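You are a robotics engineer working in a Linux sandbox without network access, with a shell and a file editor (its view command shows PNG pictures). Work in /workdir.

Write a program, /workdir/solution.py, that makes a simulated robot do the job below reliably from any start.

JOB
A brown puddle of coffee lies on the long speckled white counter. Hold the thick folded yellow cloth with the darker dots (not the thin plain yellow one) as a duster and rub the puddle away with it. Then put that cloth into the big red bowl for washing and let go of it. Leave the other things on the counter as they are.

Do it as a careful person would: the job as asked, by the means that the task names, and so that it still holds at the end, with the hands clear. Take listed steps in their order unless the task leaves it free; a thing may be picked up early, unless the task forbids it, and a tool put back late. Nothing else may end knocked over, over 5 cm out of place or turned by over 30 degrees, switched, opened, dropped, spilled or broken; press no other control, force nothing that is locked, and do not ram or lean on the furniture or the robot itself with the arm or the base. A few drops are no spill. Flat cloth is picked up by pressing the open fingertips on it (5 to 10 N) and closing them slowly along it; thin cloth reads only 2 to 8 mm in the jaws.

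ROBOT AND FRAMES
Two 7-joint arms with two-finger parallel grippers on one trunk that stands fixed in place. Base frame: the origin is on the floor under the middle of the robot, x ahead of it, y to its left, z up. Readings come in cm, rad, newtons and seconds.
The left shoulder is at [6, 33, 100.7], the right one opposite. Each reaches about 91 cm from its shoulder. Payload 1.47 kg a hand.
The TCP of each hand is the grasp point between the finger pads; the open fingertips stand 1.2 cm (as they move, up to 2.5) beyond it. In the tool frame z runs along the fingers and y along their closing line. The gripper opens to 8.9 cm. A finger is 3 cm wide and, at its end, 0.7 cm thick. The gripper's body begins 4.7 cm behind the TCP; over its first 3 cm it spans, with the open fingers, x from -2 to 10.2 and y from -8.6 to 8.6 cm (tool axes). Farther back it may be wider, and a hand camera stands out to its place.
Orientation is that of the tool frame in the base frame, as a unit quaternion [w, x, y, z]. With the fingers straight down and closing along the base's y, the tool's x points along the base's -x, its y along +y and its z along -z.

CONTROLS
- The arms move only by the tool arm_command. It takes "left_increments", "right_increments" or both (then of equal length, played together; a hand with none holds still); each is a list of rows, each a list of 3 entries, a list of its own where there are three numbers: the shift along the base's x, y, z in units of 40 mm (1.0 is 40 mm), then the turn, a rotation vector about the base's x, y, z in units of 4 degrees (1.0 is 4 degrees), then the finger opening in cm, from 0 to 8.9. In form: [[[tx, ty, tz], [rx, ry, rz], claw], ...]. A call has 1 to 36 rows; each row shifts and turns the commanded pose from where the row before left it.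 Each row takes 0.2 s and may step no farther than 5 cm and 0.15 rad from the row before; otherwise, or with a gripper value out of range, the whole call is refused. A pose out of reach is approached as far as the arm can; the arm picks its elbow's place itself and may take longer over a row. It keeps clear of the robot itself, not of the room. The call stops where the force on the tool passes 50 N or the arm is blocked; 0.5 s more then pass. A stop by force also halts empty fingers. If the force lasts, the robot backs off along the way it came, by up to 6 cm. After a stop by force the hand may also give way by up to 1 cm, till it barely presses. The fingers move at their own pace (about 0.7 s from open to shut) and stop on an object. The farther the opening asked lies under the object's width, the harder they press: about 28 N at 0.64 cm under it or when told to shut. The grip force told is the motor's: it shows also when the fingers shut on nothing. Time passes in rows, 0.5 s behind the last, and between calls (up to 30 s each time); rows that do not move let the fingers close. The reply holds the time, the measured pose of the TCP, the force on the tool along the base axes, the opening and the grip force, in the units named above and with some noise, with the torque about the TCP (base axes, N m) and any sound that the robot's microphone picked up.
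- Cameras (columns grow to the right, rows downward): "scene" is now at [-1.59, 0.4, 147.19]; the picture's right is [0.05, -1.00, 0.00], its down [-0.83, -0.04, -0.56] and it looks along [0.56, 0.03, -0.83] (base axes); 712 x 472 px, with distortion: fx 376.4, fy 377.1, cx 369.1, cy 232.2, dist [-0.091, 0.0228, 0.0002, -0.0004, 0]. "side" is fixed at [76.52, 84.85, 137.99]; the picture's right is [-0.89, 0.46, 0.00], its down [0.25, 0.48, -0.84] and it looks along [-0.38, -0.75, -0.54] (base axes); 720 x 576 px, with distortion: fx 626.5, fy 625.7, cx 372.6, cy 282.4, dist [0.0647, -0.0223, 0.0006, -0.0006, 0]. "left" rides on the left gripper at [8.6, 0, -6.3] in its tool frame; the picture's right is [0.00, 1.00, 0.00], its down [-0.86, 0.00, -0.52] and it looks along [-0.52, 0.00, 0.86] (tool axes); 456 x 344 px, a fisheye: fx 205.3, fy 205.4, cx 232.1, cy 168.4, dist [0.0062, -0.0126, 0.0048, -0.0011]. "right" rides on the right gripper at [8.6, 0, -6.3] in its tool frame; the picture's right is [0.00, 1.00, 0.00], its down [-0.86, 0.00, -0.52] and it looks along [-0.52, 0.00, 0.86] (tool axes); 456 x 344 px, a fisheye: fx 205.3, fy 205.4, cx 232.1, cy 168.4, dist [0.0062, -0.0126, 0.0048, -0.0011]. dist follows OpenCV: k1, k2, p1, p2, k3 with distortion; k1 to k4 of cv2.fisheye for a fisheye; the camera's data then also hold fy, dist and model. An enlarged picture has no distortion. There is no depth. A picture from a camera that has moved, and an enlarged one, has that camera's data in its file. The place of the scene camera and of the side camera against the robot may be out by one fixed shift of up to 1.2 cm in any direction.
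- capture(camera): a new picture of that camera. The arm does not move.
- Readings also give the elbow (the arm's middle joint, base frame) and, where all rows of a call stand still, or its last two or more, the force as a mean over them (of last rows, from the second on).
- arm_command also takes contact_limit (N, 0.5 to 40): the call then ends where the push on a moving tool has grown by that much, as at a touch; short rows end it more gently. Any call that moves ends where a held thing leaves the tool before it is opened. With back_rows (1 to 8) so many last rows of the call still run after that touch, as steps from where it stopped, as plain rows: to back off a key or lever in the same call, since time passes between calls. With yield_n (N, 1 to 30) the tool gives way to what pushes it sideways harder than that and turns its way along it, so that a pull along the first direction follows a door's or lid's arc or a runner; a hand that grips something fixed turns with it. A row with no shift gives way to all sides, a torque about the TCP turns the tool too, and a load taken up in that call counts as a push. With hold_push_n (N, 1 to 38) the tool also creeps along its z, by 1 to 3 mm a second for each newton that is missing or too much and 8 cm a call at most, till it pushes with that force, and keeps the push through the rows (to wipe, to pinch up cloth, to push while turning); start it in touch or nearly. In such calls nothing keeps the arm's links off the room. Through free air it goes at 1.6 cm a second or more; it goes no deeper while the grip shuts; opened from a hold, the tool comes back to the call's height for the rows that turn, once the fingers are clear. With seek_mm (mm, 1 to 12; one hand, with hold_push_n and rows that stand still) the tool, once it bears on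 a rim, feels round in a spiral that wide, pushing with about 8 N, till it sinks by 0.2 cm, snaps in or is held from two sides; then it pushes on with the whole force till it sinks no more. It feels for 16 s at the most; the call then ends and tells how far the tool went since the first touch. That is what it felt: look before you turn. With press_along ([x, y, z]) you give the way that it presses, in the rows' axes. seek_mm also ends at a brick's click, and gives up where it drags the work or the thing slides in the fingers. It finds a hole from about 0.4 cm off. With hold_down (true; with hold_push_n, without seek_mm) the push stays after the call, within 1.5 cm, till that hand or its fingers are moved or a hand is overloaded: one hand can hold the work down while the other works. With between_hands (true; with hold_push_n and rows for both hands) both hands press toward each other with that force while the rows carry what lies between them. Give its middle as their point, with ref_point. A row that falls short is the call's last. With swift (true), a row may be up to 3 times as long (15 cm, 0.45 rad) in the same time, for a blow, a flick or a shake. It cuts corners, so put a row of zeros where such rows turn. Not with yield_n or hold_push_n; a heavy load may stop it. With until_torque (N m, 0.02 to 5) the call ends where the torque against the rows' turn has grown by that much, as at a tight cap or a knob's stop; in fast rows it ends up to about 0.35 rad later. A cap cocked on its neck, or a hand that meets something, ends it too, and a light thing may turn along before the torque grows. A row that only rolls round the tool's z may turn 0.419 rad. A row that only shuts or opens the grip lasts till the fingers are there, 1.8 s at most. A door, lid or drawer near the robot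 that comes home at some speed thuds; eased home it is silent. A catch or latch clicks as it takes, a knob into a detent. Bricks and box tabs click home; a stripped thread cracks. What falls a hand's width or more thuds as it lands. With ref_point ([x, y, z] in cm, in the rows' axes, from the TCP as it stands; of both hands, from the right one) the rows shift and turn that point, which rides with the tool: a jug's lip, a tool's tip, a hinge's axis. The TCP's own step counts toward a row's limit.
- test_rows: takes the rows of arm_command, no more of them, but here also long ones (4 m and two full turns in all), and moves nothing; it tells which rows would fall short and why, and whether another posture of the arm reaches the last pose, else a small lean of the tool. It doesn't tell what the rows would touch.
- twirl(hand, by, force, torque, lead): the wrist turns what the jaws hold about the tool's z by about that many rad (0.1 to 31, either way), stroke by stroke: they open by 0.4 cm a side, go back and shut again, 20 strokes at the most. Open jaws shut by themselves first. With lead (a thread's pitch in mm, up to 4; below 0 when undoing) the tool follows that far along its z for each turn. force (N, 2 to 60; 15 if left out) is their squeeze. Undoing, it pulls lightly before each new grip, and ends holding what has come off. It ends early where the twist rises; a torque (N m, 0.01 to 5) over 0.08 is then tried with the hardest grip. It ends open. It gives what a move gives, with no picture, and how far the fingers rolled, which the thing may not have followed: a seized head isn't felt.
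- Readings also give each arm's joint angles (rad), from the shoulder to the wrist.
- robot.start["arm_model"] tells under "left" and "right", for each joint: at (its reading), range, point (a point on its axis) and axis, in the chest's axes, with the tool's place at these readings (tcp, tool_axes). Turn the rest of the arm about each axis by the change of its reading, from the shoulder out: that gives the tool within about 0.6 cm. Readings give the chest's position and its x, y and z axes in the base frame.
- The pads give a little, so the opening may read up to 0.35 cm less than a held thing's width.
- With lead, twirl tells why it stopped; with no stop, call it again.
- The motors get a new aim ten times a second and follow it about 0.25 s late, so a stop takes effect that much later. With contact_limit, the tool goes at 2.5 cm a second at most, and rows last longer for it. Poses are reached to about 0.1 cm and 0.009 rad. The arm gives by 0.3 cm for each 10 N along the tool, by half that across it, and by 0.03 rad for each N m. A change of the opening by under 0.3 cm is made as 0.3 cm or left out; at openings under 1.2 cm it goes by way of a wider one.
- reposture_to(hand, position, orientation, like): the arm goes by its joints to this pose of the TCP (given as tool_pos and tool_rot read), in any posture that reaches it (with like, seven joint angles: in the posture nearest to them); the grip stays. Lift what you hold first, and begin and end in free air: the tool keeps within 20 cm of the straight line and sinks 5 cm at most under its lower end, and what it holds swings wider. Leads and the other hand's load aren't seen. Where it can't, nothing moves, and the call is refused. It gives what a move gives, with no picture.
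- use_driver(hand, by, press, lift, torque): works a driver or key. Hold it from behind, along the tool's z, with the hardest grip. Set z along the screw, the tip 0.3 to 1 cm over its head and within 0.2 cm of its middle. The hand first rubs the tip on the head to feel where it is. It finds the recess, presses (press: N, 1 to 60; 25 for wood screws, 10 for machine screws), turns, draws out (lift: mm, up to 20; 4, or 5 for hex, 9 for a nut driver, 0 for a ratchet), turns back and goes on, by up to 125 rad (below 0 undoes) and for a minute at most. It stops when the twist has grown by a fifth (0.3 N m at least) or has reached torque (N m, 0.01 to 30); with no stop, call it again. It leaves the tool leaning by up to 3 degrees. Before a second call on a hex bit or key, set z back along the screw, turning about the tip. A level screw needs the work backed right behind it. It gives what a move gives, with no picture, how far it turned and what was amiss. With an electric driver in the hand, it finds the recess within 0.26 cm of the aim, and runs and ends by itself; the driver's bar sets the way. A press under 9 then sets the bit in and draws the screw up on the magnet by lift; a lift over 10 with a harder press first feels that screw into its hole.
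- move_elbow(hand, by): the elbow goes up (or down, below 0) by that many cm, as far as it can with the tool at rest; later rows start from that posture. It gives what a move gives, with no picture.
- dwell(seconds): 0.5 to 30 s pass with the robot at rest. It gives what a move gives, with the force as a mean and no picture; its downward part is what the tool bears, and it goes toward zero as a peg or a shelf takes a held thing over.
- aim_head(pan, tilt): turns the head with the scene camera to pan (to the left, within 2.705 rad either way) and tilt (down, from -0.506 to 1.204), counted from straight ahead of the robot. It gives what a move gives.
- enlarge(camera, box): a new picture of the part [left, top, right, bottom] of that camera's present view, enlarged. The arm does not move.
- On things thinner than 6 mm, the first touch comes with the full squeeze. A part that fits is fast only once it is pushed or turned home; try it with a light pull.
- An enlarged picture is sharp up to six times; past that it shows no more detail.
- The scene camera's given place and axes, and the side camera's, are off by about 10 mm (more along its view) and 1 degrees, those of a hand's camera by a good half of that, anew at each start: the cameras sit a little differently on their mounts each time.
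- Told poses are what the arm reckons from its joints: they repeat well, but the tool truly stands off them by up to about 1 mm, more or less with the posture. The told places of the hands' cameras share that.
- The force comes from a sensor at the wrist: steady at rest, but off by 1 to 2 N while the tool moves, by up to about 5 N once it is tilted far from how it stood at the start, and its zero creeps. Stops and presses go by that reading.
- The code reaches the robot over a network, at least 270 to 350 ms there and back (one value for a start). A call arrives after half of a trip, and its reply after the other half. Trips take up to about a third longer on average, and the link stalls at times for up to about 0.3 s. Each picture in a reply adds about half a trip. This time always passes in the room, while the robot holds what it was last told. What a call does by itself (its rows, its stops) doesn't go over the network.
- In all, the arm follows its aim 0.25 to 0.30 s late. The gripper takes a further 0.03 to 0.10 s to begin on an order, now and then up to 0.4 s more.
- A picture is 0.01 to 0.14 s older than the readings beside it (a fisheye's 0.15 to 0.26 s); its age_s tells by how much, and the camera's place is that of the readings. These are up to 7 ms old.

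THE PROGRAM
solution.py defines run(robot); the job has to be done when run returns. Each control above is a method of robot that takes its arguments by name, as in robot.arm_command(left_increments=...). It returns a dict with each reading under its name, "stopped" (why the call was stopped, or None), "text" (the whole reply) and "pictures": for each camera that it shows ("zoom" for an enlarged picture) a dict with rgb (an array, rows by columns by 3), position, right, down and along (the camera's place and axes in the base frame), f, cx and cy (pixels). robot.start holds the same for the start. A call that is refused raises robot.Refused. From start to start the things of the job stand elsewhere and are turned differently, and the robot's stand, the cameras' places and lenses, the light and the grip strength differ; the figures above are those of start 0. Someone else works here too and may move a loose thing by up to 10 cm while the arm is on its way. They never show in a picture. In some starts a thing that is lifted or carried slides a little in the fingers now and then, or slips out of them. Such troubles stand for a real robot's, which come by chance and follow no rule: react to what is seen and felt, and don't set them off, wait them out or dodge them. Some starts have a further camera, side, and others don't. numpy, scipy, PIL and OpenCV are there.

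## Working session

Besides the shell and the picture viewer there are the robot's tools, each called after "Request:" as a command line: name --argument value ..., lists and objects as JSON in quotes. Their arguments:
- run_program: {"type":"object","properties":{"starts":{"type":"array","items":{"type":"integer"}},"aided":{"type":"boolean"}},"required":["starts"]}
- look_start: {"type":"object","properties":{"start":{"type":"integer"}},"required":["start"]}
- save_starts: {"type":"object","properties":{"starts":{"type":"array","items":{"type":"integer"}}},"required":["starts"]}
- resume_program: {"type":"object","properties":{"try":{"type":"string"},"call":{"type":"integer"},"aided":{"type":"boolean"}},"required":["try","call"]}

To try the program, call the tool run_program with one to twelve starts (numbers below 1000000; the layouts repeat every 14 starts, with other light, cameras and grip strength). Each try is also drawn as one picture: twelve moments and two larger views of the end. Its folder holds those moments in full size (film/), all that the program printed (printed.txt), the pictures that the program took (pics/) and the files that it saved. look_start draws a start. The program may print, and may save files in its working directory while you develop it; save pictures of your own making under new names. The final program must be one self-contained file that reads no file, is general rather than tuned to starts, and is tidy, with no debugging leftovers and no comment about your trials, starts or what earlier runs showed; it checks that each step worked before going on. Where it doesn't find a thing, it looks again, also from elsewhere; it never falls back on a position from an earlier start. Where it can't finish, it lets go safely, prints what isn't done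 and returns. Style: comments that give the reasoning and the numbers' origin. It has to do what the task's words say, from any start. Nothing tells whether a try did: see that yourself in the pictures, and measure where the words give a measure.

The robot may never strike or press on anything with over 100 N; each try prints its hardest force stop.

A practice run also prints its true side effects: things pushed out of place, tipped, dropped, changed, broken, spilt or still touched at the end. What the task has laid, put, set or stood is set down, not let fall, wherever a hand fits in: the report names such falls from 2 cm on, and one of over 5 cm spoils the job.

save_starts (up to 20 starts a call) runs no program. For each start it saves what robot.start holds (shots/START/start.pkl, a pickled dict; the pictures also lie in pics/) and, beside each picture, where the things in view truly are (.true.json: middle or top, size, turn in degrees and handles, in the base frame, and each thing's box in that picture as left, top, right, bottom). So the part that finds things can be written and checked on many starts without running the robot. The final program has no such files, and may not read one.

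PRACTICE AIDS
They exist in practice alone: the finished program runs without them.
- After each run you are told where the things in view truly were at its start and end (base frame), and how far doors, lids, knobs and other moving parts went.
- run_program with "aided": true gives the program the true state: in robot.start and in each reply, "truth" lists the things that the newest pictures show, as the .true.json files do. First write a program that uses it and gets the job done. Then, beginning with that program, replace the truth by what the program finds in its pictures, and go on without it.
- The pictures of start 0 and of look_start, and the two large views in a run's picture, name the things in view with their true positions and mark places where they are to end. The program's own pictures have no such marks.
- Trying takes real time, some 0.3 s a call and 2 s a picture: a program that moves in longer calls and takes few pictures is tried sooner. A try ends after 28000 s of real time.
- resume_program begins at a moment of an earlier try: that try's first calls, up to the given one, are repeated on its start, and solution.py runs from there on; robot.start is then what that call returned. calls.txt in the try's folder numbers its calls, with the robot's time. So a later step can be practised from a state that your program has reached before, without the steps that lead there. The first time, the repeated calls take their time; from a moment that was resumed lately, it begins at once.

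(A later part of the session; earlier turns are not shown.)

Request:
run_program --starts '[2001,2002,2003,2004,2005,2006,2007,2008,2009,2010,2011,2012]'

```text
start 2001: the program ran to its end; ended at 204 s after 115 calls; force stops 0; side effects: none; picture: runs/022_start2001/film.png
truly, at the start (base frame, cm): folded cleaning cloth middle [48.7, -32.5, 81.0], turned -6.0 degrees; drip bowl middle [54.0, 18.0, 84.5], turned -180.0 degrees; worn toothbrush head middle [75.8, 8.0, 99.2], turned -90.0 degrees; electric toothbrush button middle [74.3, 8.0, 89.0], slid to -0.0 (shut 0.0, open 0.3)
truly, at the end (base frame, cm): folded cleaning cloth middle [61.6, -13.1, 83.5], turned -172.0 degrees; drip bowl middle [54.0, 18.0, 84.5], turned -180.0 degrees; fabric plasters box middle [70.1, -11.9, 85.0], turned -89.0 degrees; measuring jug middle [72.5, -4.7, 85.8], turned 20.0 degrees; folded glasses middle [74.0, -23.0, 82.1], turned -100.0 degrees; worn toothbrush head middle [75.8, 8.0, 99.2], turned -90.0 degrees; electric toothbrush button middle [74.3, 8.0, 89.0], slid to -0.0 (shut 0.0, open 0.3); electric toothbrush middle [76.0, 8.0, 87.8], turned -90.0 degrees; ultrasonic cleaner start button middle [85.3, -19.5, 85.5], slid to -0.0 (shut 0.0, open 0.3); bangle middle [72.0, -33.8, 80.8], turned -180.0 degrees; rechargeable battery middle [73.5, 15.0, 82.4], turned -90.0 degrees; ultrasonic cleaner lid middle [94.8, -15.0, 89.3], turned to -0.0 degrees (shut 0.0, open 105.0); counter top middle drawer middle [70.9, -7.0, 65.1], slid to 0.0 (shut 0.0, open 55.0); ultrasonic cleaner middle [92.2, -15.0, 84.4], turned -90.0 degrees; rechargeable battery middle [76.5, 20.0, 82.4], turned -90.0 degrees; toothbrush middle [77.8, -44.5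, 80.8], turned -88.0 degrees
truly, parts that move: electric toothbrush button slides from 0 (shut) to 3 (open) mm: -0 at the start, -0 to -0 on the way, -0 at the end; ultrasonic cleaner start button slides from 0 (shut) to 3 (open) mm: -0 at the start, -0 to -0 on the way, -0 at the end; wax warmer dial turns from 0 (shut) to 180 (open) degrees: -0 at the start, -0 to -0 on the way, -0 at the end; counter top middle drawer slides from 0 (shut) to 550 (open) mm: 0 at the start, 0 to 0 on the way, 0 at the end; wax pot handle turns from -90 (shut) to 90 (open) degrees: -90 at the start, -90 to -90 on the way, -90 at the end; ultraviolet steriliser lid turns from 0 (shut) to 105 (open) degrees: -0 at the start, -0 to -0 on the way, -0 at the end; ultraviolet steriliser start button slides from 0 (shut) to 3 (open) mm: -0 at the start, -0 to -0 on the way, -0 at the end; powder compact lid turns from 0 (shut) to 115 (open) degrees: -0 at the start, -0 to -0 on the way, -0 at the end
Setback: the cloth is not in the fingers.
Stopped: the cloth does not come to lie on the edge.
Not done: the cloth is not in the bowl.

start 2002: the program ran to its end; ended at 124 s after 51 calls; force stops 0; side effects: none; picture: runs/022_start2002/film.png
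truly, at the start (base frame, cm): folded cleaning cloth middle [52.3, -37.7, 81.0], turned 95.0 degrees; drip bowl middle [51.1, 35.8, 84.5], turned 109.0 degrees
truly, at the end (base frame, cm): folded cleaning cloth middle [51.5, 34.6, 83.6], turned 88.0 degrees; drip bowl middle [51.8, 35.6, 84.5], turned 109.0 degrees; comb middle [71.0, -41.5, 80.2], turned -92.0 degrees; bangle middle [72.0, -23.8, 80.8], turned 180.0 degrees; toothbrush middle [77.8, -34.6, 80.8], turned -88.0 degrees; folded glasses middle [74.0, -13.0, 82.1], turned -100.0 degrees; wax warmer dial middle [83.4, -52.0, 84.5], turned to -0.0 degrees (shut 0.0, open 180.0); ultraviolet steriliser start button middle [87.9, -32.5, 83.3], slid to -0.0 (shut 0.0, open 0.3); wax pot middle [74.5, -63.5, 83.1], turned -90.0 degrees; wax pot handle middle [79.7, -63.5, 85.6], turned to -90.0 degrees (shut -90.0, open 90.0); fabric plasters box middle [70.1, -1.9, 85.0], turned -89.0 degrees; ultraviolet steriliser lid middle [95.7, -29.0, 86.3], turned to -0.0 degrees (shut 0.0, open 105.0); ultrasonic cleaner start button middle [85.3, -9.5, 85.5], slid to -0.0 (shut 0.0, open 0.3)
truly, parts that move: wax warmer dial turns from 0 (shut) to 180 (open) degrees: -0 at the start, -0 to -0 on the way, -0 at the end; wax pot handle turns from -90 (shut) to 90 (open) degrees: -90 at the start, -90 to -90 on the way, -90 at the end; ultraviolet steriliser start button slides from 0 (shut) to 3 (open) mm: -0 at the start, -0 to -0 on the way, -0 at the end; counter top right drawer slides from 0 (shut) to 550 (open) mm: 0 at the start, 0 to 0 on the way, 0 at the end; ultrasonic cleaner start button slides from 0 (shut) to 3 (open) mm: -0 at the start, -0 to -0 on the way, -0 at the end; ultraviolet steriliser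 lid turns from 0 (shut) to 105 (open) degrees: -0 at the start, -0 to -0 on the way, -0 at the end; counter top middle drawer slides from 0 (shut) to 550 (open) mm: 0 at the start, 0 to 0 on the way, 0 at the end; electric toothbrush button slides from 0 (shut) to 3 (open) mm: -0 at the start, -0 to -0 on the way, -0 at the end

start 2003: the program ran to its end; ended at 125 s after 51 calls; force stops 0; side effects: none; picture: runs/022_start2003/film.png
truly, at the start (base frame, cm): folded cleaning cloth middle [52.3, -37.0, 81.0], turned -56.0 degrees; drip bowl middle [50.6, 39.3, 84.5], turned -78.0 degrees; worn toothbrush head middle [75.8, 13.0, 99.2], turned -90.0 degrees; fabric plasters box middle [70.1, -6.9, 85.0], turned -89.0 degrees
truly, at the end (base frame, cm): folded cleaning cloth middle [51.1, 38.7, 83.2], turned -105.0 degrees; drip bowl middle [50.8, 39.3, 84.5], turned -78.0 degrees; comb middle [71.0, -46.5, 80.2], turned -92.0 degrees; bangle middle [72.0, -28.8, 80.8], turned 180.0 degrees; toothbrush middle [77.8, -39.6, 80.8], turned -88.0 degrees; folded glasses middle [74.0, -18.0, 82.1], turned -100.0 degrees; wax warmer dial middle [83.4, -57.0, 84.5], turned to -0.0 degrees (shut 0.0, open 180.0); ultraviolet steriliser start button middle [87.9, -37.5, 83.3], slid to -0.0 (shut 0.0, open 0.3); fabric plasters box middle [70.1, -6.9, 85.0], turned -89.0 degrees; wax pot middle [74.5, -68.5, 83.1], turned -90.0 degrees; wax pot handle middle [79.7, -68.5, 85.6], turned to -90.0 degrees (shut -90.0, open 90.0); ultrasonic cleaner start button middle [85.3, -14.5, 85.5], slid to -0.0 (shut 0.0, open 0.3); ultraviolet steriliser lid middle [95.7, -34.0, 86.3], turned to -0.0 degrees (shut 0.0, open 105.0); ultraviolet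 steriliser middle [93.9, -34.0, 82.3], turned -90.0 degrees; worn toothbrush head middle [75.8, 13.0, 99.2], turned -90.0 degrees
truly, parts that move: wax warmer dial turns from 0 (shut) to 180 (open) degrees: -0 at the start, -0 to -0 on the way, -0 at the end; wax pot handle turns from -90 (shut) to 90 (open) degrees: -90 at the start, -90 to -90 on the way, -90 at the end; ultrasonic cleaner start button slides from 0 (shut) to 3 (open) mm: -0 at the start, -0 to -0 on the way, -0 at the end; counter top right drawer slides from 0 (shut) to 550 (open) mm: 0 at the start, 0 to 0 on the way, 0 at the end; ultraviolet steriliser lid turns from 0 (shut) to 105 (open) degrees: -0 at the start, -0 to -0 on the way, -0 at the end; counter top middle drawer slides from 0 (shut) to 550 (open) mm: 0 at the start, 0 to 0 on the way, 0 at the end; electric toothbrush button slides from 0 (shut) to 3 (open) mm: -0 at the start, -0 to -0 on the way, -0 at the end; ultraviolet steriliser start button slides from 0 (shut) to 3 (open) mm: -0 at the start, -0 to -0 on the way, -0 at the end

start 2004: the program ran to its end; ended at 154 s after 73 calls; force stops 0; side effects: none; picture: runs/022_start2004/film.png
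truly, at the start (base frame, cm): folded cleaning cloth middle [54.8, -23.3, 81.0], turned 117.0 degrees; drip bowl middle [51.0, 29.1, 84.5], turned -5.0 degrees; fabric plasters box middle [70.1, -1.9, 85.0], turned -89.0 degrees
truly, at the end (base frame, cm): folded cleaning cloth middle [52.8, 29.0, 86.3], turned 90.0 degrees; drip bowl middle [51.0, 29.1, 84.5], turned -5.0 degrees; comb middle [71.0, -41.5, 80.2], turned -92.0 degrees; bangle middle [72.0, -23.8, 80.8], turned -180.0 degrees; toothbrush middle [77.8, -34.5, 80.8], turned -88.0 degrees; folded glasses middle [74.0, -13.0, 82.1], turned -100.0 degrees; wax warmer dial middle [83.4, -52.0, 84.5], turned to -0.0 degrees (shut 0.0, open 180.0); ultraviolet steriliser start button middle [87.9, -32.5, 83.3], slid to -0.0 (shut 0.0, open 0.3); wax pot middle [74.5, -63.5, 83.1], turned -90.0 degrees; wax pot handle middle [79.7, -63.5, 85.6], turned to -90.0 degrees (shut -90.0, open 90.0); fabric plasters box middle [70.1, -1.9, 85.0], turned -89.0 degrees; ultrasonic cleaner start button middle [85.3, -9.5, 85.5], slid to -0.0 (shut 0.0, open 0.3); ultraviolet steriliser lid middle [95.7, -29.0, 86.3], turned to -0.0 degrees (shut 0.0, open 105.0); ultraviolet steriliser middle [94.0, -29.0, 82.3], turned -90.0 degrees
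truly, parts that move: ultraviolet steriliser start button slides from 0 (shut) to 3 (open) mm: -0 at the start, -0 to -0 on the way, -0 at the end; ultrasonic cleaner start button slides from 0 (shut) to 3 (open) mm: -0 at the start, -0 to -0 on the way, -0 at the end; wax warmer dial turns from 0 (shut) to 180 (open) degrees: -0 at the start, -0 to -0 on the way, -0 at the end; counter top middle drawer slides from 0 (shut) to 550 (open) mm: 0 at the start, 0 to 0 on the way, 0 at the end; ultraviolet steriliser lid turns from 0 (shut) to 105 (open) degrees: -0 at the start, -0 to -0 on the way, -0 at the end; ultrasonic cleaner lid turns from 0 (shut) to 105 (open) degrees: -0 at the start, -0 to -0 on the way, -0 at the end; counter top right drawer slides from 0 (shut) to 550 (open) mm: 0 at the start, 0 to 0 on the way, 0 at the end; electric toothbrush button slides from 0 (shut) to 3 (open) mm: -0 at the start, -0 to -0 on the way, -0 at the end

start 2005: the program ran to its end; ended at 116 s after 49 calls; force stops 0; side effects: none; picture: runs/022_start2005/film.png
truly, at the start (base frame, cm): folded cleaning cloth middle [49.3, -20.3, 81.0], turned -48.0 degrees; drip bowl middle [49.7, 36.6, 84.5], turned -3.0 degrees; fabric plasters box middle [65.1, -6.9, 85.0], turned -89.0 degrees; worn toothbrush head middle [70.8, 13.0, 99.2], turned -90.0 degrees
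truly, at the end (base frame, cm): folded cleaning cloth middle [51.5, 36.1, 83.7], turned -88.0 degrees; drip bowl middle [51.2, 36.4, 84.5], turned -3.0 degrees; comb middle [66.0, -46.5, 80.2], turned -92.0 degrees; bangle middle [67.0, -28.8, 80.8], turned 180.0 degrees; toothbrush middle [72.8, -39.6, 80.8], turned -88.0 degrees; folded glasses middle [69.0, -18.0, 82.1], turned -100.0 degrees; ultraviolet steriliser start button middle [82.9, -37.5, 83.3], slid to -0.0 (shut 0.0, open 0.3); wax warmer dial middle [78.4, -57.0, 84.5], turned to -0.0 degrees (shut 0.0, open 180.0); fabric plasters box middle [65.1, -6.9, 85.0], turned -89.0 degrees; wax pot middle [69.5, -68.5, 83.1], turned -90.0 degrees; worn toothbrush head middle [70.8, 13.0, 99.2], turned -90.0 degrees; ultrasonic cleaner start button middle [80.3, -14.5, 85.5], slid to -0.0 (shut 0.0, open 0.3); ultraviolet steriliser lid middle [90.7, -34.0, 86.3], turned to -0.0 degrees (shut 0.0, open 105.0); ultraviolet steriliser middle [88.9, -34.0, 82.3], turned -90.0 degrees
truly, parts that move: ultrasonic cleaner start button slides from 0 (shut) to 3 (open) mm: -0 at the start, -0 to -0 on the way, -0 at the end; ultraviolet steriliser start button slides from 0 (shut) to 3 (open) mm: -0 at the start, -0 to -0 on the way, -0 at the end; counter top middle drawer slides from 0 (shut) to 550 (open) mm: 0 at the start, 0 to 0 on the way, 0 at the end; electric toothbrush button slides from 0 (shut) to 3 (open) mm: -0 at the start, -0 to -0 on the way, -0 at the end; ultrasonic cleaner lid turns from 0 (shut) to 105 (open) degrees: -0 at the start, -0 to -0 on the way, -0 at the end; wax warmer dial turns from 0 (shut) to 180 (open) degrees: -0 at the start, -0 to -0 on the way, -0 at the end; wax pot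 handle turns from -90 (shut) to 90 (open) degrees: -90 at the start, -90 to -90 on the way, -90 at the end; ultraviolet steriliser lid turns from 0 (shut) to 105 (open) degrees: -0 at the start, -0 to -0 on the way, -0 at the end

start 2006: the program ran to its end; ended at 115 s after 51 calls; force stops 0; side effects: none; picture: runs/022_start2006/film.png
truly, at the start (base frame, cm): folded cleaning cloth middle [55.1, -28.9, 81.0], turned -2.0 degrees; drip bowl middle [55.9, 30.0, 84.5], turned -89.0 degrees
truly, at the end (base frame, cm): folded cleaning cloth middle [55.9, 29.9, 84.9], turned -1.0 degrees; drip bowl middle [56.1, 29.9, 84.5], turned -89.0 degrees; comb middle [76.0, -46.5, 80.2], turned -92.0 degrees; bangle middle [77.0, -28.8, 80.8], turned 180.0 degrees; toothbrush middle [82.8, -39.6, 80.8], turned -88.0 degrees; folded glasses middle [79.0, -18.0, 82.1], turned -100.0 degrees; wax warmer dial middle [88.4, -57.0, 84.5], turned to -0.0 degrees (shut 0.0, open 180.0); ultraviolet steriliser start button middle [92.9, -37.5, 83.3], slid to -0.0 (shut 0.0, open 0.3); wax pot middle [79.5, -68.5, 83.1], turned -90.0 degrees; fabric plasters box middle [75.1, -6.9, 85.0], turned -89.0 degrees; wax pot handle middle [84.7, -68.5, 85.6], turned to -90.0 degrees (shut -90.0, open 90.0); ultrasonic cleaner start button middle [90.3, -14.5, 85.5], slid to -0.0 (shut 0.0, open 0.3); ultraviolet steriliser lid middle [100.7, -34.0, 86.3], turned to -0.0 degrees (shut 0.0, open 105.0); ultraviolet steriliser middle [98.9, -34.0, 82.3], turned -90.0 degrees
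truly, parts that move: ultrasonic cleaner start button slides from 0 (shut) to 3 (open) mm: -0 at the start, -0 to -0 on the way, -0 at the end; wax warmer dial turns from 0 (shut) to 180 (open) degrees: -0 at the start, -0 to -0 on the way, -0 at the end; counter top middle drawer slides from 0 (shut) to 550 (open) mm: 0 at the start, 0 to 0 on the way, 0 at the end; counter top right drawer slides from 0 (shut) to 550 (open) mm: 0 at the start, 0 to 0 on the way, 0 at the end; electric toothbrush button slides from 0 (shut) to 3 (open) mm: -0 at the start, -0 to -0 on the way, -0 at the end; wax pot handle turns from -90 (shut) to 90 (open) degrees: -90 at the start, -90 to -90 on the way, -90 at the end; ultraviolet steriliser lid turns from 0 (shut) to 105 (open) degrees: -0 at the start, -0 to -0 on the way, -0 at the end; ultraviolet steriliser start button slides from 0 (shut) to 3 (open) mm: -0 at the start, -0 to -0 on the way, -0 at the end

start 2007: the program ran to its end; ended at 124 s after 57 calls; force stops 0; side effects: none; picture: runs/022_start2007/film.png
truly, at the start (base frame, cm): folded cleaning cloth middle [51.1, -20.1, 81.0], turned 9.0 degrees; drip bowl middle [45.5, 29.6, 84.5], turned 5.0 degrees; worn toothbrush head middle [70.8, 13.0, 99.2], turned -90.0 degrees; electric toothbrush button middle [69.3, 13.0, 89.0], slid to -0.0 (shut 0.0, open 0.3); fabric plasters box middle [65.1, -6.9, 85.0], turned -89.0 degrees; electric toothbrush middle [71.0, 13.0, 87.8], turned -90.0 degrees
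truly, at the end (base frame, cm): folded cleaning cloth middle [45.2, 29.9, 84.0], turned 5.0 degrees; drip bowl middle [45.6, 29.6, 84.5], turned 5.0 degrees; comb middle [66.0, -46.5, 80.2], turned -92.0 degrees; bangle middle [67.0, -28.8, 80.8], turned 180.0 degrees; toothbrush middle [72.8, -39.6, 80.8], turned -88.0 degrees; folded glasses middle [69.0, -18.0, 82.1], turned -100.0 degrees; wax warmer dial middle [78.4, -57.0, 84.5], turned to -0.0 degrees (shut 0.0, open 180.0); ultraviolet steriliser start button middle [82.9, -37.5, 83.3], slid to -0.0 (shut 0.0, open 0.3); worn toothbrush head middle [70.8, 13.0, 99.2], turned -90.0 degrees; fabric plasters box middle [65.1, -6.9, 85.0], turned -89.0 degrees; wax pot middle [69.5, -68.5, 83.1], turned -90.0 degrees; electric toothbrush button middle [69.3, 13.0, 89.0], slid to -0.0 (shut 0.0, open 0.3); ultrasonic cleaner start button middle [80.3, -14.5, 85.5], slid to -0.0 (shut 0.0, open 0.3); ultraviolet steriliser lid middle [90.7, -34.0, 86.3], turned to -0.0 degrees (shut 0.0, open 105.0); ultraviolet steriliser middle [88.9, -34.0, 82.3], turned -90.0 degrees; electric toothbrush middle [71.0, 13.0, 87.8], turned -90.0 degrees
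truly, parts that move: electric toothbrush button slides from 0 (shut) to 3 (open) mm: -0 at the start, -0 to -0 on the way, -0 at the end; ultrasonic cleaner start button slides from 0 (shut) to 3 (open) mm: -0 at the start, -0 to -0 on the way, -0 at the end; counter top middle drawer slides from 0 (shut) to 550 (open) mm: 0 at the start, 0 to 0 on the way, 0 at the end; ultrasonic cleaner lid turns from 0 (shut) to 105 (open) degrees: -0 at the start, -0 to -0 on the way, -0 at the end; wax warmer dial turns from 0 (shut) to 180 (open) degrees: -0 at the start, -0 to -0 on the way, -0 at the end; wax pot handle turns from -90 (shut) to 90 (open) degrees: -90 at the start, -90 to -90 on the way, -90 at the end; ultraviolet steriliser lid turns from 0 (shut) to 105 (open) degrees: -0 at the start, -0 to -0 on the way, -0 at the end; ultraviolet steriliser start button slides from 0 (shut) to 3 (open) mm: -0 at the start, -0 to -0 on the way, -0 at the end

start 2008: the program ran to its end; ended at 126 s after 59 calls; force stops 0; side effects: none; picture: runs/022_start2008/film.png
truly, at the start (base frame, cm): folded cleaning cloth middle [50.6, -48.3, 81.0], turned 162.0 degrees; drip bowl middle [53.0, 21.0, 84.5], turned -8.0 degrees; worn toothbrush head middle [75.8, 8.0, 99.2], turned -90.0 degrees
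truly, at the end (base frame, cm): folded cleaning cloth middle [51.4, 20.7, 84.5], turned -179.0 degrees; drip bowl middle [53.2, 20.9, 84.5], turned -8.0 degrees; comb middle [71.0, -51.5, 80.2], turned -92.0 degrees; bangle middle [72.0, -33.8, 80.8], turned 180.0 degrees; toothbrush middle [77.8, -44.6, 80.8], turned -88.0 degrees; folded glasses middle [74.0, -23.0, 82.1], turned -100.0 degrees; ultraviolet steriliser start button middle [87.9, -42.5, 83.3], slid to -0.0 (shut 0.0, open 0.3); wax warmer dial middle [83.4, -62.0, 84.5], turned to -0.0 degrees (shut 0.0, open 180.0); fabric plasters box middle [70.1, -11.9, 85.0], turned -89.0 degrees; worn toothbrush head middle [75.8, 8.0, 99.2], turned -90.0 degrees; ultrasonic cleaner start button middle [85.3, -19.5, 85.5], slid to -0.0 (shut 0.0, open 0.3); wax pot middle [74.5, -73.5, 83.1], turned -90.0 degrees; wax pot handle middle [79.7, -73.5, 85.6], turned to -90.0 degrees (shut -90.0, open 90.0); ultraviolet steriliser lid middle [95.7, -39.0, 86.3], turned to -0.0 degrees (shut 0.0, open 105.0); ultraviolet steriliser middle [93.9, -39.0, 82.3], turned -90.0 degrees
truly, parts that move: wax warmer dial turns from 0 (shut) to 180 (open) degrees: -0 at the start, -0 to -0 on the way, -0 at the end; wax pot handle turns from -90 (shut) to 90 (open) degrees: -90 at the start, -90 to -90 on the way, -90 at the end; counter top right drawer slides from 0 (shut) to 550 (open) mm: 0 at the start, 0 to 0 on the way, 0 at the end; ultrasonic cleaner start button slides from 0 (shut) to 3 (open) mm: -0 at the start, -0 to -0 on the way, -0 at the end; counter top middle drawer slides from 0 (shut) to 550 (open) mm: 0 at the start, 0 to 0 on the way, 0 at the end; electric toothbrush button slides from 0 (shut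) to 3 (open) mm: -0 at the start, -0 to -0 on the way, -0 at the end; ultraviolet steriliser lid turns from 0 (shut) to 105 (open) degrees: -0 at the start, -0 to -0 on the way, -0 at the end; ultraviolet steriliser start button slides from 0 (shut) to 3 (open) mm: -0 at the start, -0 to -0 on the way, -0 at the end

start 2009: the program ran to its end; ended at 113 s after 49 calls; force stops 0; side effects: none; picture: runs/022_start2009/film.png
truly, at the start (base frame, cm): folded cleaning cloth middle [51.2, -28.6, 81.0], turned -23.0 degrees; drip bowl middle [52.0, 25.8, 84.5], turned 72.0 degrees; worn toothbrush head middle [75.8, 13.0, 99.2], turned -90.0 degrees; fabric plasters box middle [70.1, -6.9, 85.0], turned -89.0 degrees
truly, at the end (base frame, cm): folded cleaning cloth middle [51.5, 26.2, 85.3], turned -1.0 degrees; drip bowl middle [52.1, 25.8, 84.5], turned 72.0 degrees; comb middle [71.0, -46.5, 80.2], turned -92.0 degrees; bangle middle [72.0, -28.8, 80.8], turned 180.0 degrees; toothbrush middle [77.8, -39.6, 80.8], turned -88.0 degrees; folded glasses middle [74.0, -18.0, 82.1], turned -100.0 degrees; wax warmer dial middle [83.4, -57.0, 84.5], turned to -0.0 degrees (shut 0.0, open 180.0); ultraviolet steriliser start button middle [87.9, -37.5, 83.3], slid to -0.0 (shut 0.0, open 0.3); wax pot middle [74.5, -68.5, 83.1], turned -90.0 degrees; wax pot handle middle [79.7, -68.5, 85.6], turned to -90.0 degrees (shut -90.0, open 90.0); fabric plasters box middle [70.1, -6.9, 85.0], turned -89.0 degrees; worn toothbrush head middle [75.8, 13.0, 99.2], turned -90.0 degrees; ultrasonic cleaner start button middle [85.3, -14.5, 85.5], slid to -0.0 (shut 0.0, open 0.3); ultraviolet steriliser lid middle [95.7, -34.0, 86.3],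 turned to -0.0 degrees (shut 0.0, open 105.0); ultraviolet steriliser middle [93.9, -34.0, 82.3], turned -90.0 degrees
truly, parts that move: ultraviolet steriliser start button slides from 0 (shut) to 3 (open) mm: -0 at the start, -0 to -0 on the way, -0 at the end; ultrasonic cleaner start button slides from 0 (shut) to 3 (open) mm: -0 at the start, -0 to -0 on the way, -0 at the end; wax warmer dial turns from 0 (shut) to 180 (open) degrees: -0 at the start, -0 to -0 on the way, -0 at the end; counter top middle drawer slides from 0 (shut) to 550 (open) mm: 0 at the start, 0 to 0 on the way, 0 at the end; counter top right drawer slides from 0 (shut) to 550 (open) mm: 0 at the start, 0 to 0 on the way, 0 at the end; ultraviolet steriliser lid turns from 0 (shut) to 105 (open) degrees: -0 at the start, -0 to -0 on the way, -0 at the end; electric toothbrush button slides from 0 (shut) to 3 (open) mm: -0 at the start, -0 to -0 on the way, -0 at the end; wax pot handle turns from -90 (shut) to 90 (open) degrees: -90 at the start, -90 to -90 on the way, -90 at the end

start 2010: the program ran to its end; ended at 130 s after 57 calls; force stops 0; side effects: none; picture: runs/022_start2010/film.png
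truly, at the start (base frame, cm): folded cleaning cloth middle [44.5, -40.6, 81.0], turned -168.0 degrees; drip bowl middle [45.2, 21.5, 84.5], turned -85.0 degrees; worn toothbrush head middle [70.8, 13.0, 99.2], turned -90.0 degrees; electric toothbrush button middle [69.3, 13.0, 89.0], slid to -0.0 (shut 0.0, open 0.3); fabric plasters box middle [65.1, -6.9, 85.0], turned -89.0 degrees; measuring jug middle [67.4, 0.2, 85.8], turned 20.0 degrees; electric toothbrush middle [71.0, 13.0, 87.8], turned -90.0 degrees; rechargeable battery middle [68.5, 20.0, 82.4], turned -90.0 degrees
truly, at the end (base frame, cm): folded cleaning cloth middle [44.7, 20.7, 84.8], turned 174.0 degrees; drip bowl middle [45.1, 20.8, 84.5], turned -82.0 degrees; comb middle [66.0, -46.5, 80.2], turned -92.0 degrees; bangle middle [67.0, -28.8, 80.8], turned 180.0 degrees; toothbrush middle [72.8, -39.6, 80.8], turned -88.0 degrees; worn toothbrush head middle [70.8, 13.0, 99.2], turned -90.0 degrees; folded glasses middle [69.0, -18.0, 82.1], turned -100.0 degrees; electric toothbrush button middle [69.3, 13.0, 89.0], slid to -0.0 (shut 0.0, open 0.3); ultraviolet steriliser start button middle [82.9, -37.5, 83.3], slid to -0.0 (shut 0.0, open 0.3); wax warmer dial middle [78.4, -57.0, 84.5], turned to -0.0 degrees (shut 0.0, open 180.0); fabric plasters box middle [65.1, -6.9, 85.0], turned -89.0 degrees; measuring jug middle [67.4, 0.2, 85.8], turned 20.0 degrees; electric toothbrush middle [71.0, 13.0, 87.8], turned -90.0 degrees; ultrasonic cleaner start button middle [80.3, -14.5, 85.5], slid to -0.0 (shut 0.0, open 0.3); wax pot middle [69.5, -68.5, 83.1], turned -90.0 degrees; ultraviolet steriliser lid middle [90.7, -34.0, 86.3], turned to -0.0 degrees (shut 0.0, open 105.0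)
truly, parts that move: electric toothbrush button slides from 0 (shut) to 3 (open) mm: -0 at the start, -0 to -0 on the way, -0 at the end; wax warmer dial turns from 0 (shut) to 180 (open) degrees: -0 at the start, -0 to -0 on the way, -0 at the end; wax pot handle turns from -90 (shut) to 90 (open) degrees: -90 at the start, -90 to -90 on the way, -90 at the end; ultraviolet steriliser start button slides from 0 (shut) to 3 (open) mm: -0 at the start, -0 to -0 on the way, -0 at the end; counter top right drawer slides from 0 (shut) to 550 (open) mm: 0 at the start, 0 to 0 on the way, 0 at the end; counter top middle drawer slides from 0 (shut) to 550 (open) mm: 0 at the start, 0 to 0 on the way, 0 at the end; ultrasonic cleaner start button slides from 0 (shut) to 3 (open) mm: -0 at the start, -0 to -0 on the way, -0 at the end; ultraviolet steriliser lid turns from 0 (shut) to 105 (open) degrees: -0 at the start, -0 to -0 on the way, -0 at the end

start 2011: the program ran to its end; ended at 132 s after 59 calls; force stops 0; side effects: none; picture: runs/022_start2011/film.png
truly, at the start (base frame, cm): folded cleaning cloth middle [53.5, -52.5, 81.0], turned -80.0 degrees; drip bowl middle [51.4, 40.6, 84.5], turned -85.0 degrees; worn toothbrush head middle [75.8, 8.0, 99.2], turned -90.0 degrees
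truly, at the end (base frame, cm): folded cleaning cloth middle [53.1, 41.9, 83.4], turned -80.0 degrees; drip bowl middle [52.8, 40.9, 84.5], turned -87.0 degrees; comb middle [71.0, -51.5, 80.2], turned -92.0 degrees; bangle middle [72.0, -33.8, 80.8], turned 180.0 degrees; toothbrush middle [77.8, -44.6, 80.8], turned -88.0 degrees; folded glasses middle [74.0, -23.0, 82.1], turned -100.0 degrees; ultraviolet steriliser start button middle [87.9, -42.5, 83.3], slid to -0.0 (shut 0.0, open 0.3); wax warmer dial middle [83.4, -62.0, 84.5], turned to -0.0 degrees (shut 0.0, open 180.0); fabric plasters box middle [70.1, -11.9, 85.0], turned -89.0 degrees; ultrasonic cleaner start button middle [85.3, -19.5, 85.5], slid to -0.0 (shut 0.0, open 0.3); wax pot middle [74.5, -73.5, 83.1], turned -90.0 degrees; worn toothbrush head middle [75.8, 8.0, 99.2], turned -90.0 degrees; ultraviolet steriliser lid middle [95.7, -39.0, 86.3], turned to -0.0 degrees (shut 0.0, open 105.0); ultraviolet steriliser middle [93.9, -39.0, 82.3], turned -90.0 degrees
truly, parts that move: wax warmer dial turns from 0 (shut) to 180 (open) degrees: -0 at the start, -0 to -0 on the way, -0 at the end; wax pot handle turns from -90 (shut) to 90 (open) degrees: -90 at the start, -90 to -90 on the way, -90 at the end; ultraviolet steriliser start button slides from 0 (shut) to 3 (open) mm: -0 at the start, -0 to -0 on the way, -0 at the end; counter top right drawer slides from 0 (shut) to 550 (open) mm: 0 at the start, 0 to 0 on the way, 0 at the end; counter top middle drawer slides from 0 (shut) to 550 (open) mm: 0 at the start, 0 to 0 on the way, 0 at the end; ultrasonic cleaner start button slides from 0 (shut) to 3 (open) mm: -0 at the start, -0 to -0 on the way, -0 at the end; electric toothbrush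 button slides from 0 (shut) to 3 (open) mm: -0 at the start, -0 to -0 on the way, -0 at the end; ultraviolet steriliser lid turns from 0 (shut) to 105 (open) degrees: -0 at the start, -0 to -0 on the way, -0 at the end

start 2012: the program ran to its end; ended at 179 s after 84 calls; force stops 0; side effects: none; picture: runs/022_start2012/film.png
truly, at the start (base frame, cm): folded cleaning cloth middle [49.5, -26.7, 81.0], turned -166.0 degrees; drip bowl middle [53.8, 28.2, 84.5], turned -178.0 degrees; worn toothbrush head middle [75.8, 13.0, 99.2], turned -90.0 degrees
truly, at the end (base frame, cm): folded cleaning cloth middle [53.5, 28.0, 85.2], turned 179.0 degrees; drip bowl middle [53.9, 28.3, 84.5], turned -179.0 degrees; comb middle [71.0, -46.5, 80.2], turned -92.0 degrees; bangle middle [72.0, -28.8, 80.8], turned 180.0 degrees; toothbrush middle [77.8, -39.6, 80.8], turned -88.0 degrees; folded glasses middle [74.0, -18.0, 82.1], turned -100.0 degrees; wax warmer dial middle [83.4, -57.0, 84.5], turned to -0.0 degrees (shut 0.0, open 180.0); ultraviolet steriliser start button middle [87.9, -37.5, 83.3], slid to -0.0 (shut 0.0, open 0.3); wax pot middle [74.5, -68.5, 83.1], turned -90.0 degrees; fabric plasters box middle [70.1, -6.9, 85.0], turned -89.0 degrees; wax pot handle middle [79.7, -68.5, 85.6], turned to -90.0 degrees (shut -90.0, open 90.0); worn toothbrush head middle [75.8, 13.0, 99.2], turned -90.0 degrees; ultrasonic cleaner start button middle [85.3, -14.5, 85.5], slid to -0.0 (shut 0.0, open 0.3); ultraviolet steriliser lid middle [95.7, -34.0, 86.3], turned to -0.0 degrees (shut 0.0, open 105.0); ultraviolet steriliser middle [93.9, -34.0, 82.3], turned -90.0 degrees
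truly, parts that move: ultrasonic cleaner start button slides from 0 (shut) to 3 (open) mm: -0 at the start, -0 to -0 on the way, -0 at the end; counter top middle drawer slides from 0 (shut) to 550 (open) mm: 0 at the start, 0 to 0 on the way, 0 at the end; electric toothbrush button slides from 0 (shut) to 3 (open) mm: -0 at the start, -0 to -0 on the way, -0 at the end; wax warmer dial turns from 0 (shut) to 180 (open) degrees: -0 at the start, -0 to -0 on the way, -0 at the end; wax pot handle turns from -90 (shut) to 90 (open) degrees: -90 at the start, -90 to -90 on the way, -90 at the end; ultraviolet steriliser lid turns from 0 (shut) to 105 (open) degrees: -0 at the start, -0 to -0 on the way, -0 at the end; ultraviolet steriliser start button slides from 0 (shut) to 3 (open) mm: -0 at the start, -0 to -0 on the way, -0 at the end; ultrasonic cleaner lid turns from 0 (shut) to 105 (open) degrees: -0 at the start, -0 to -0 on the way, -0 at the end
Setback: the cloth is not in the fingers.
```

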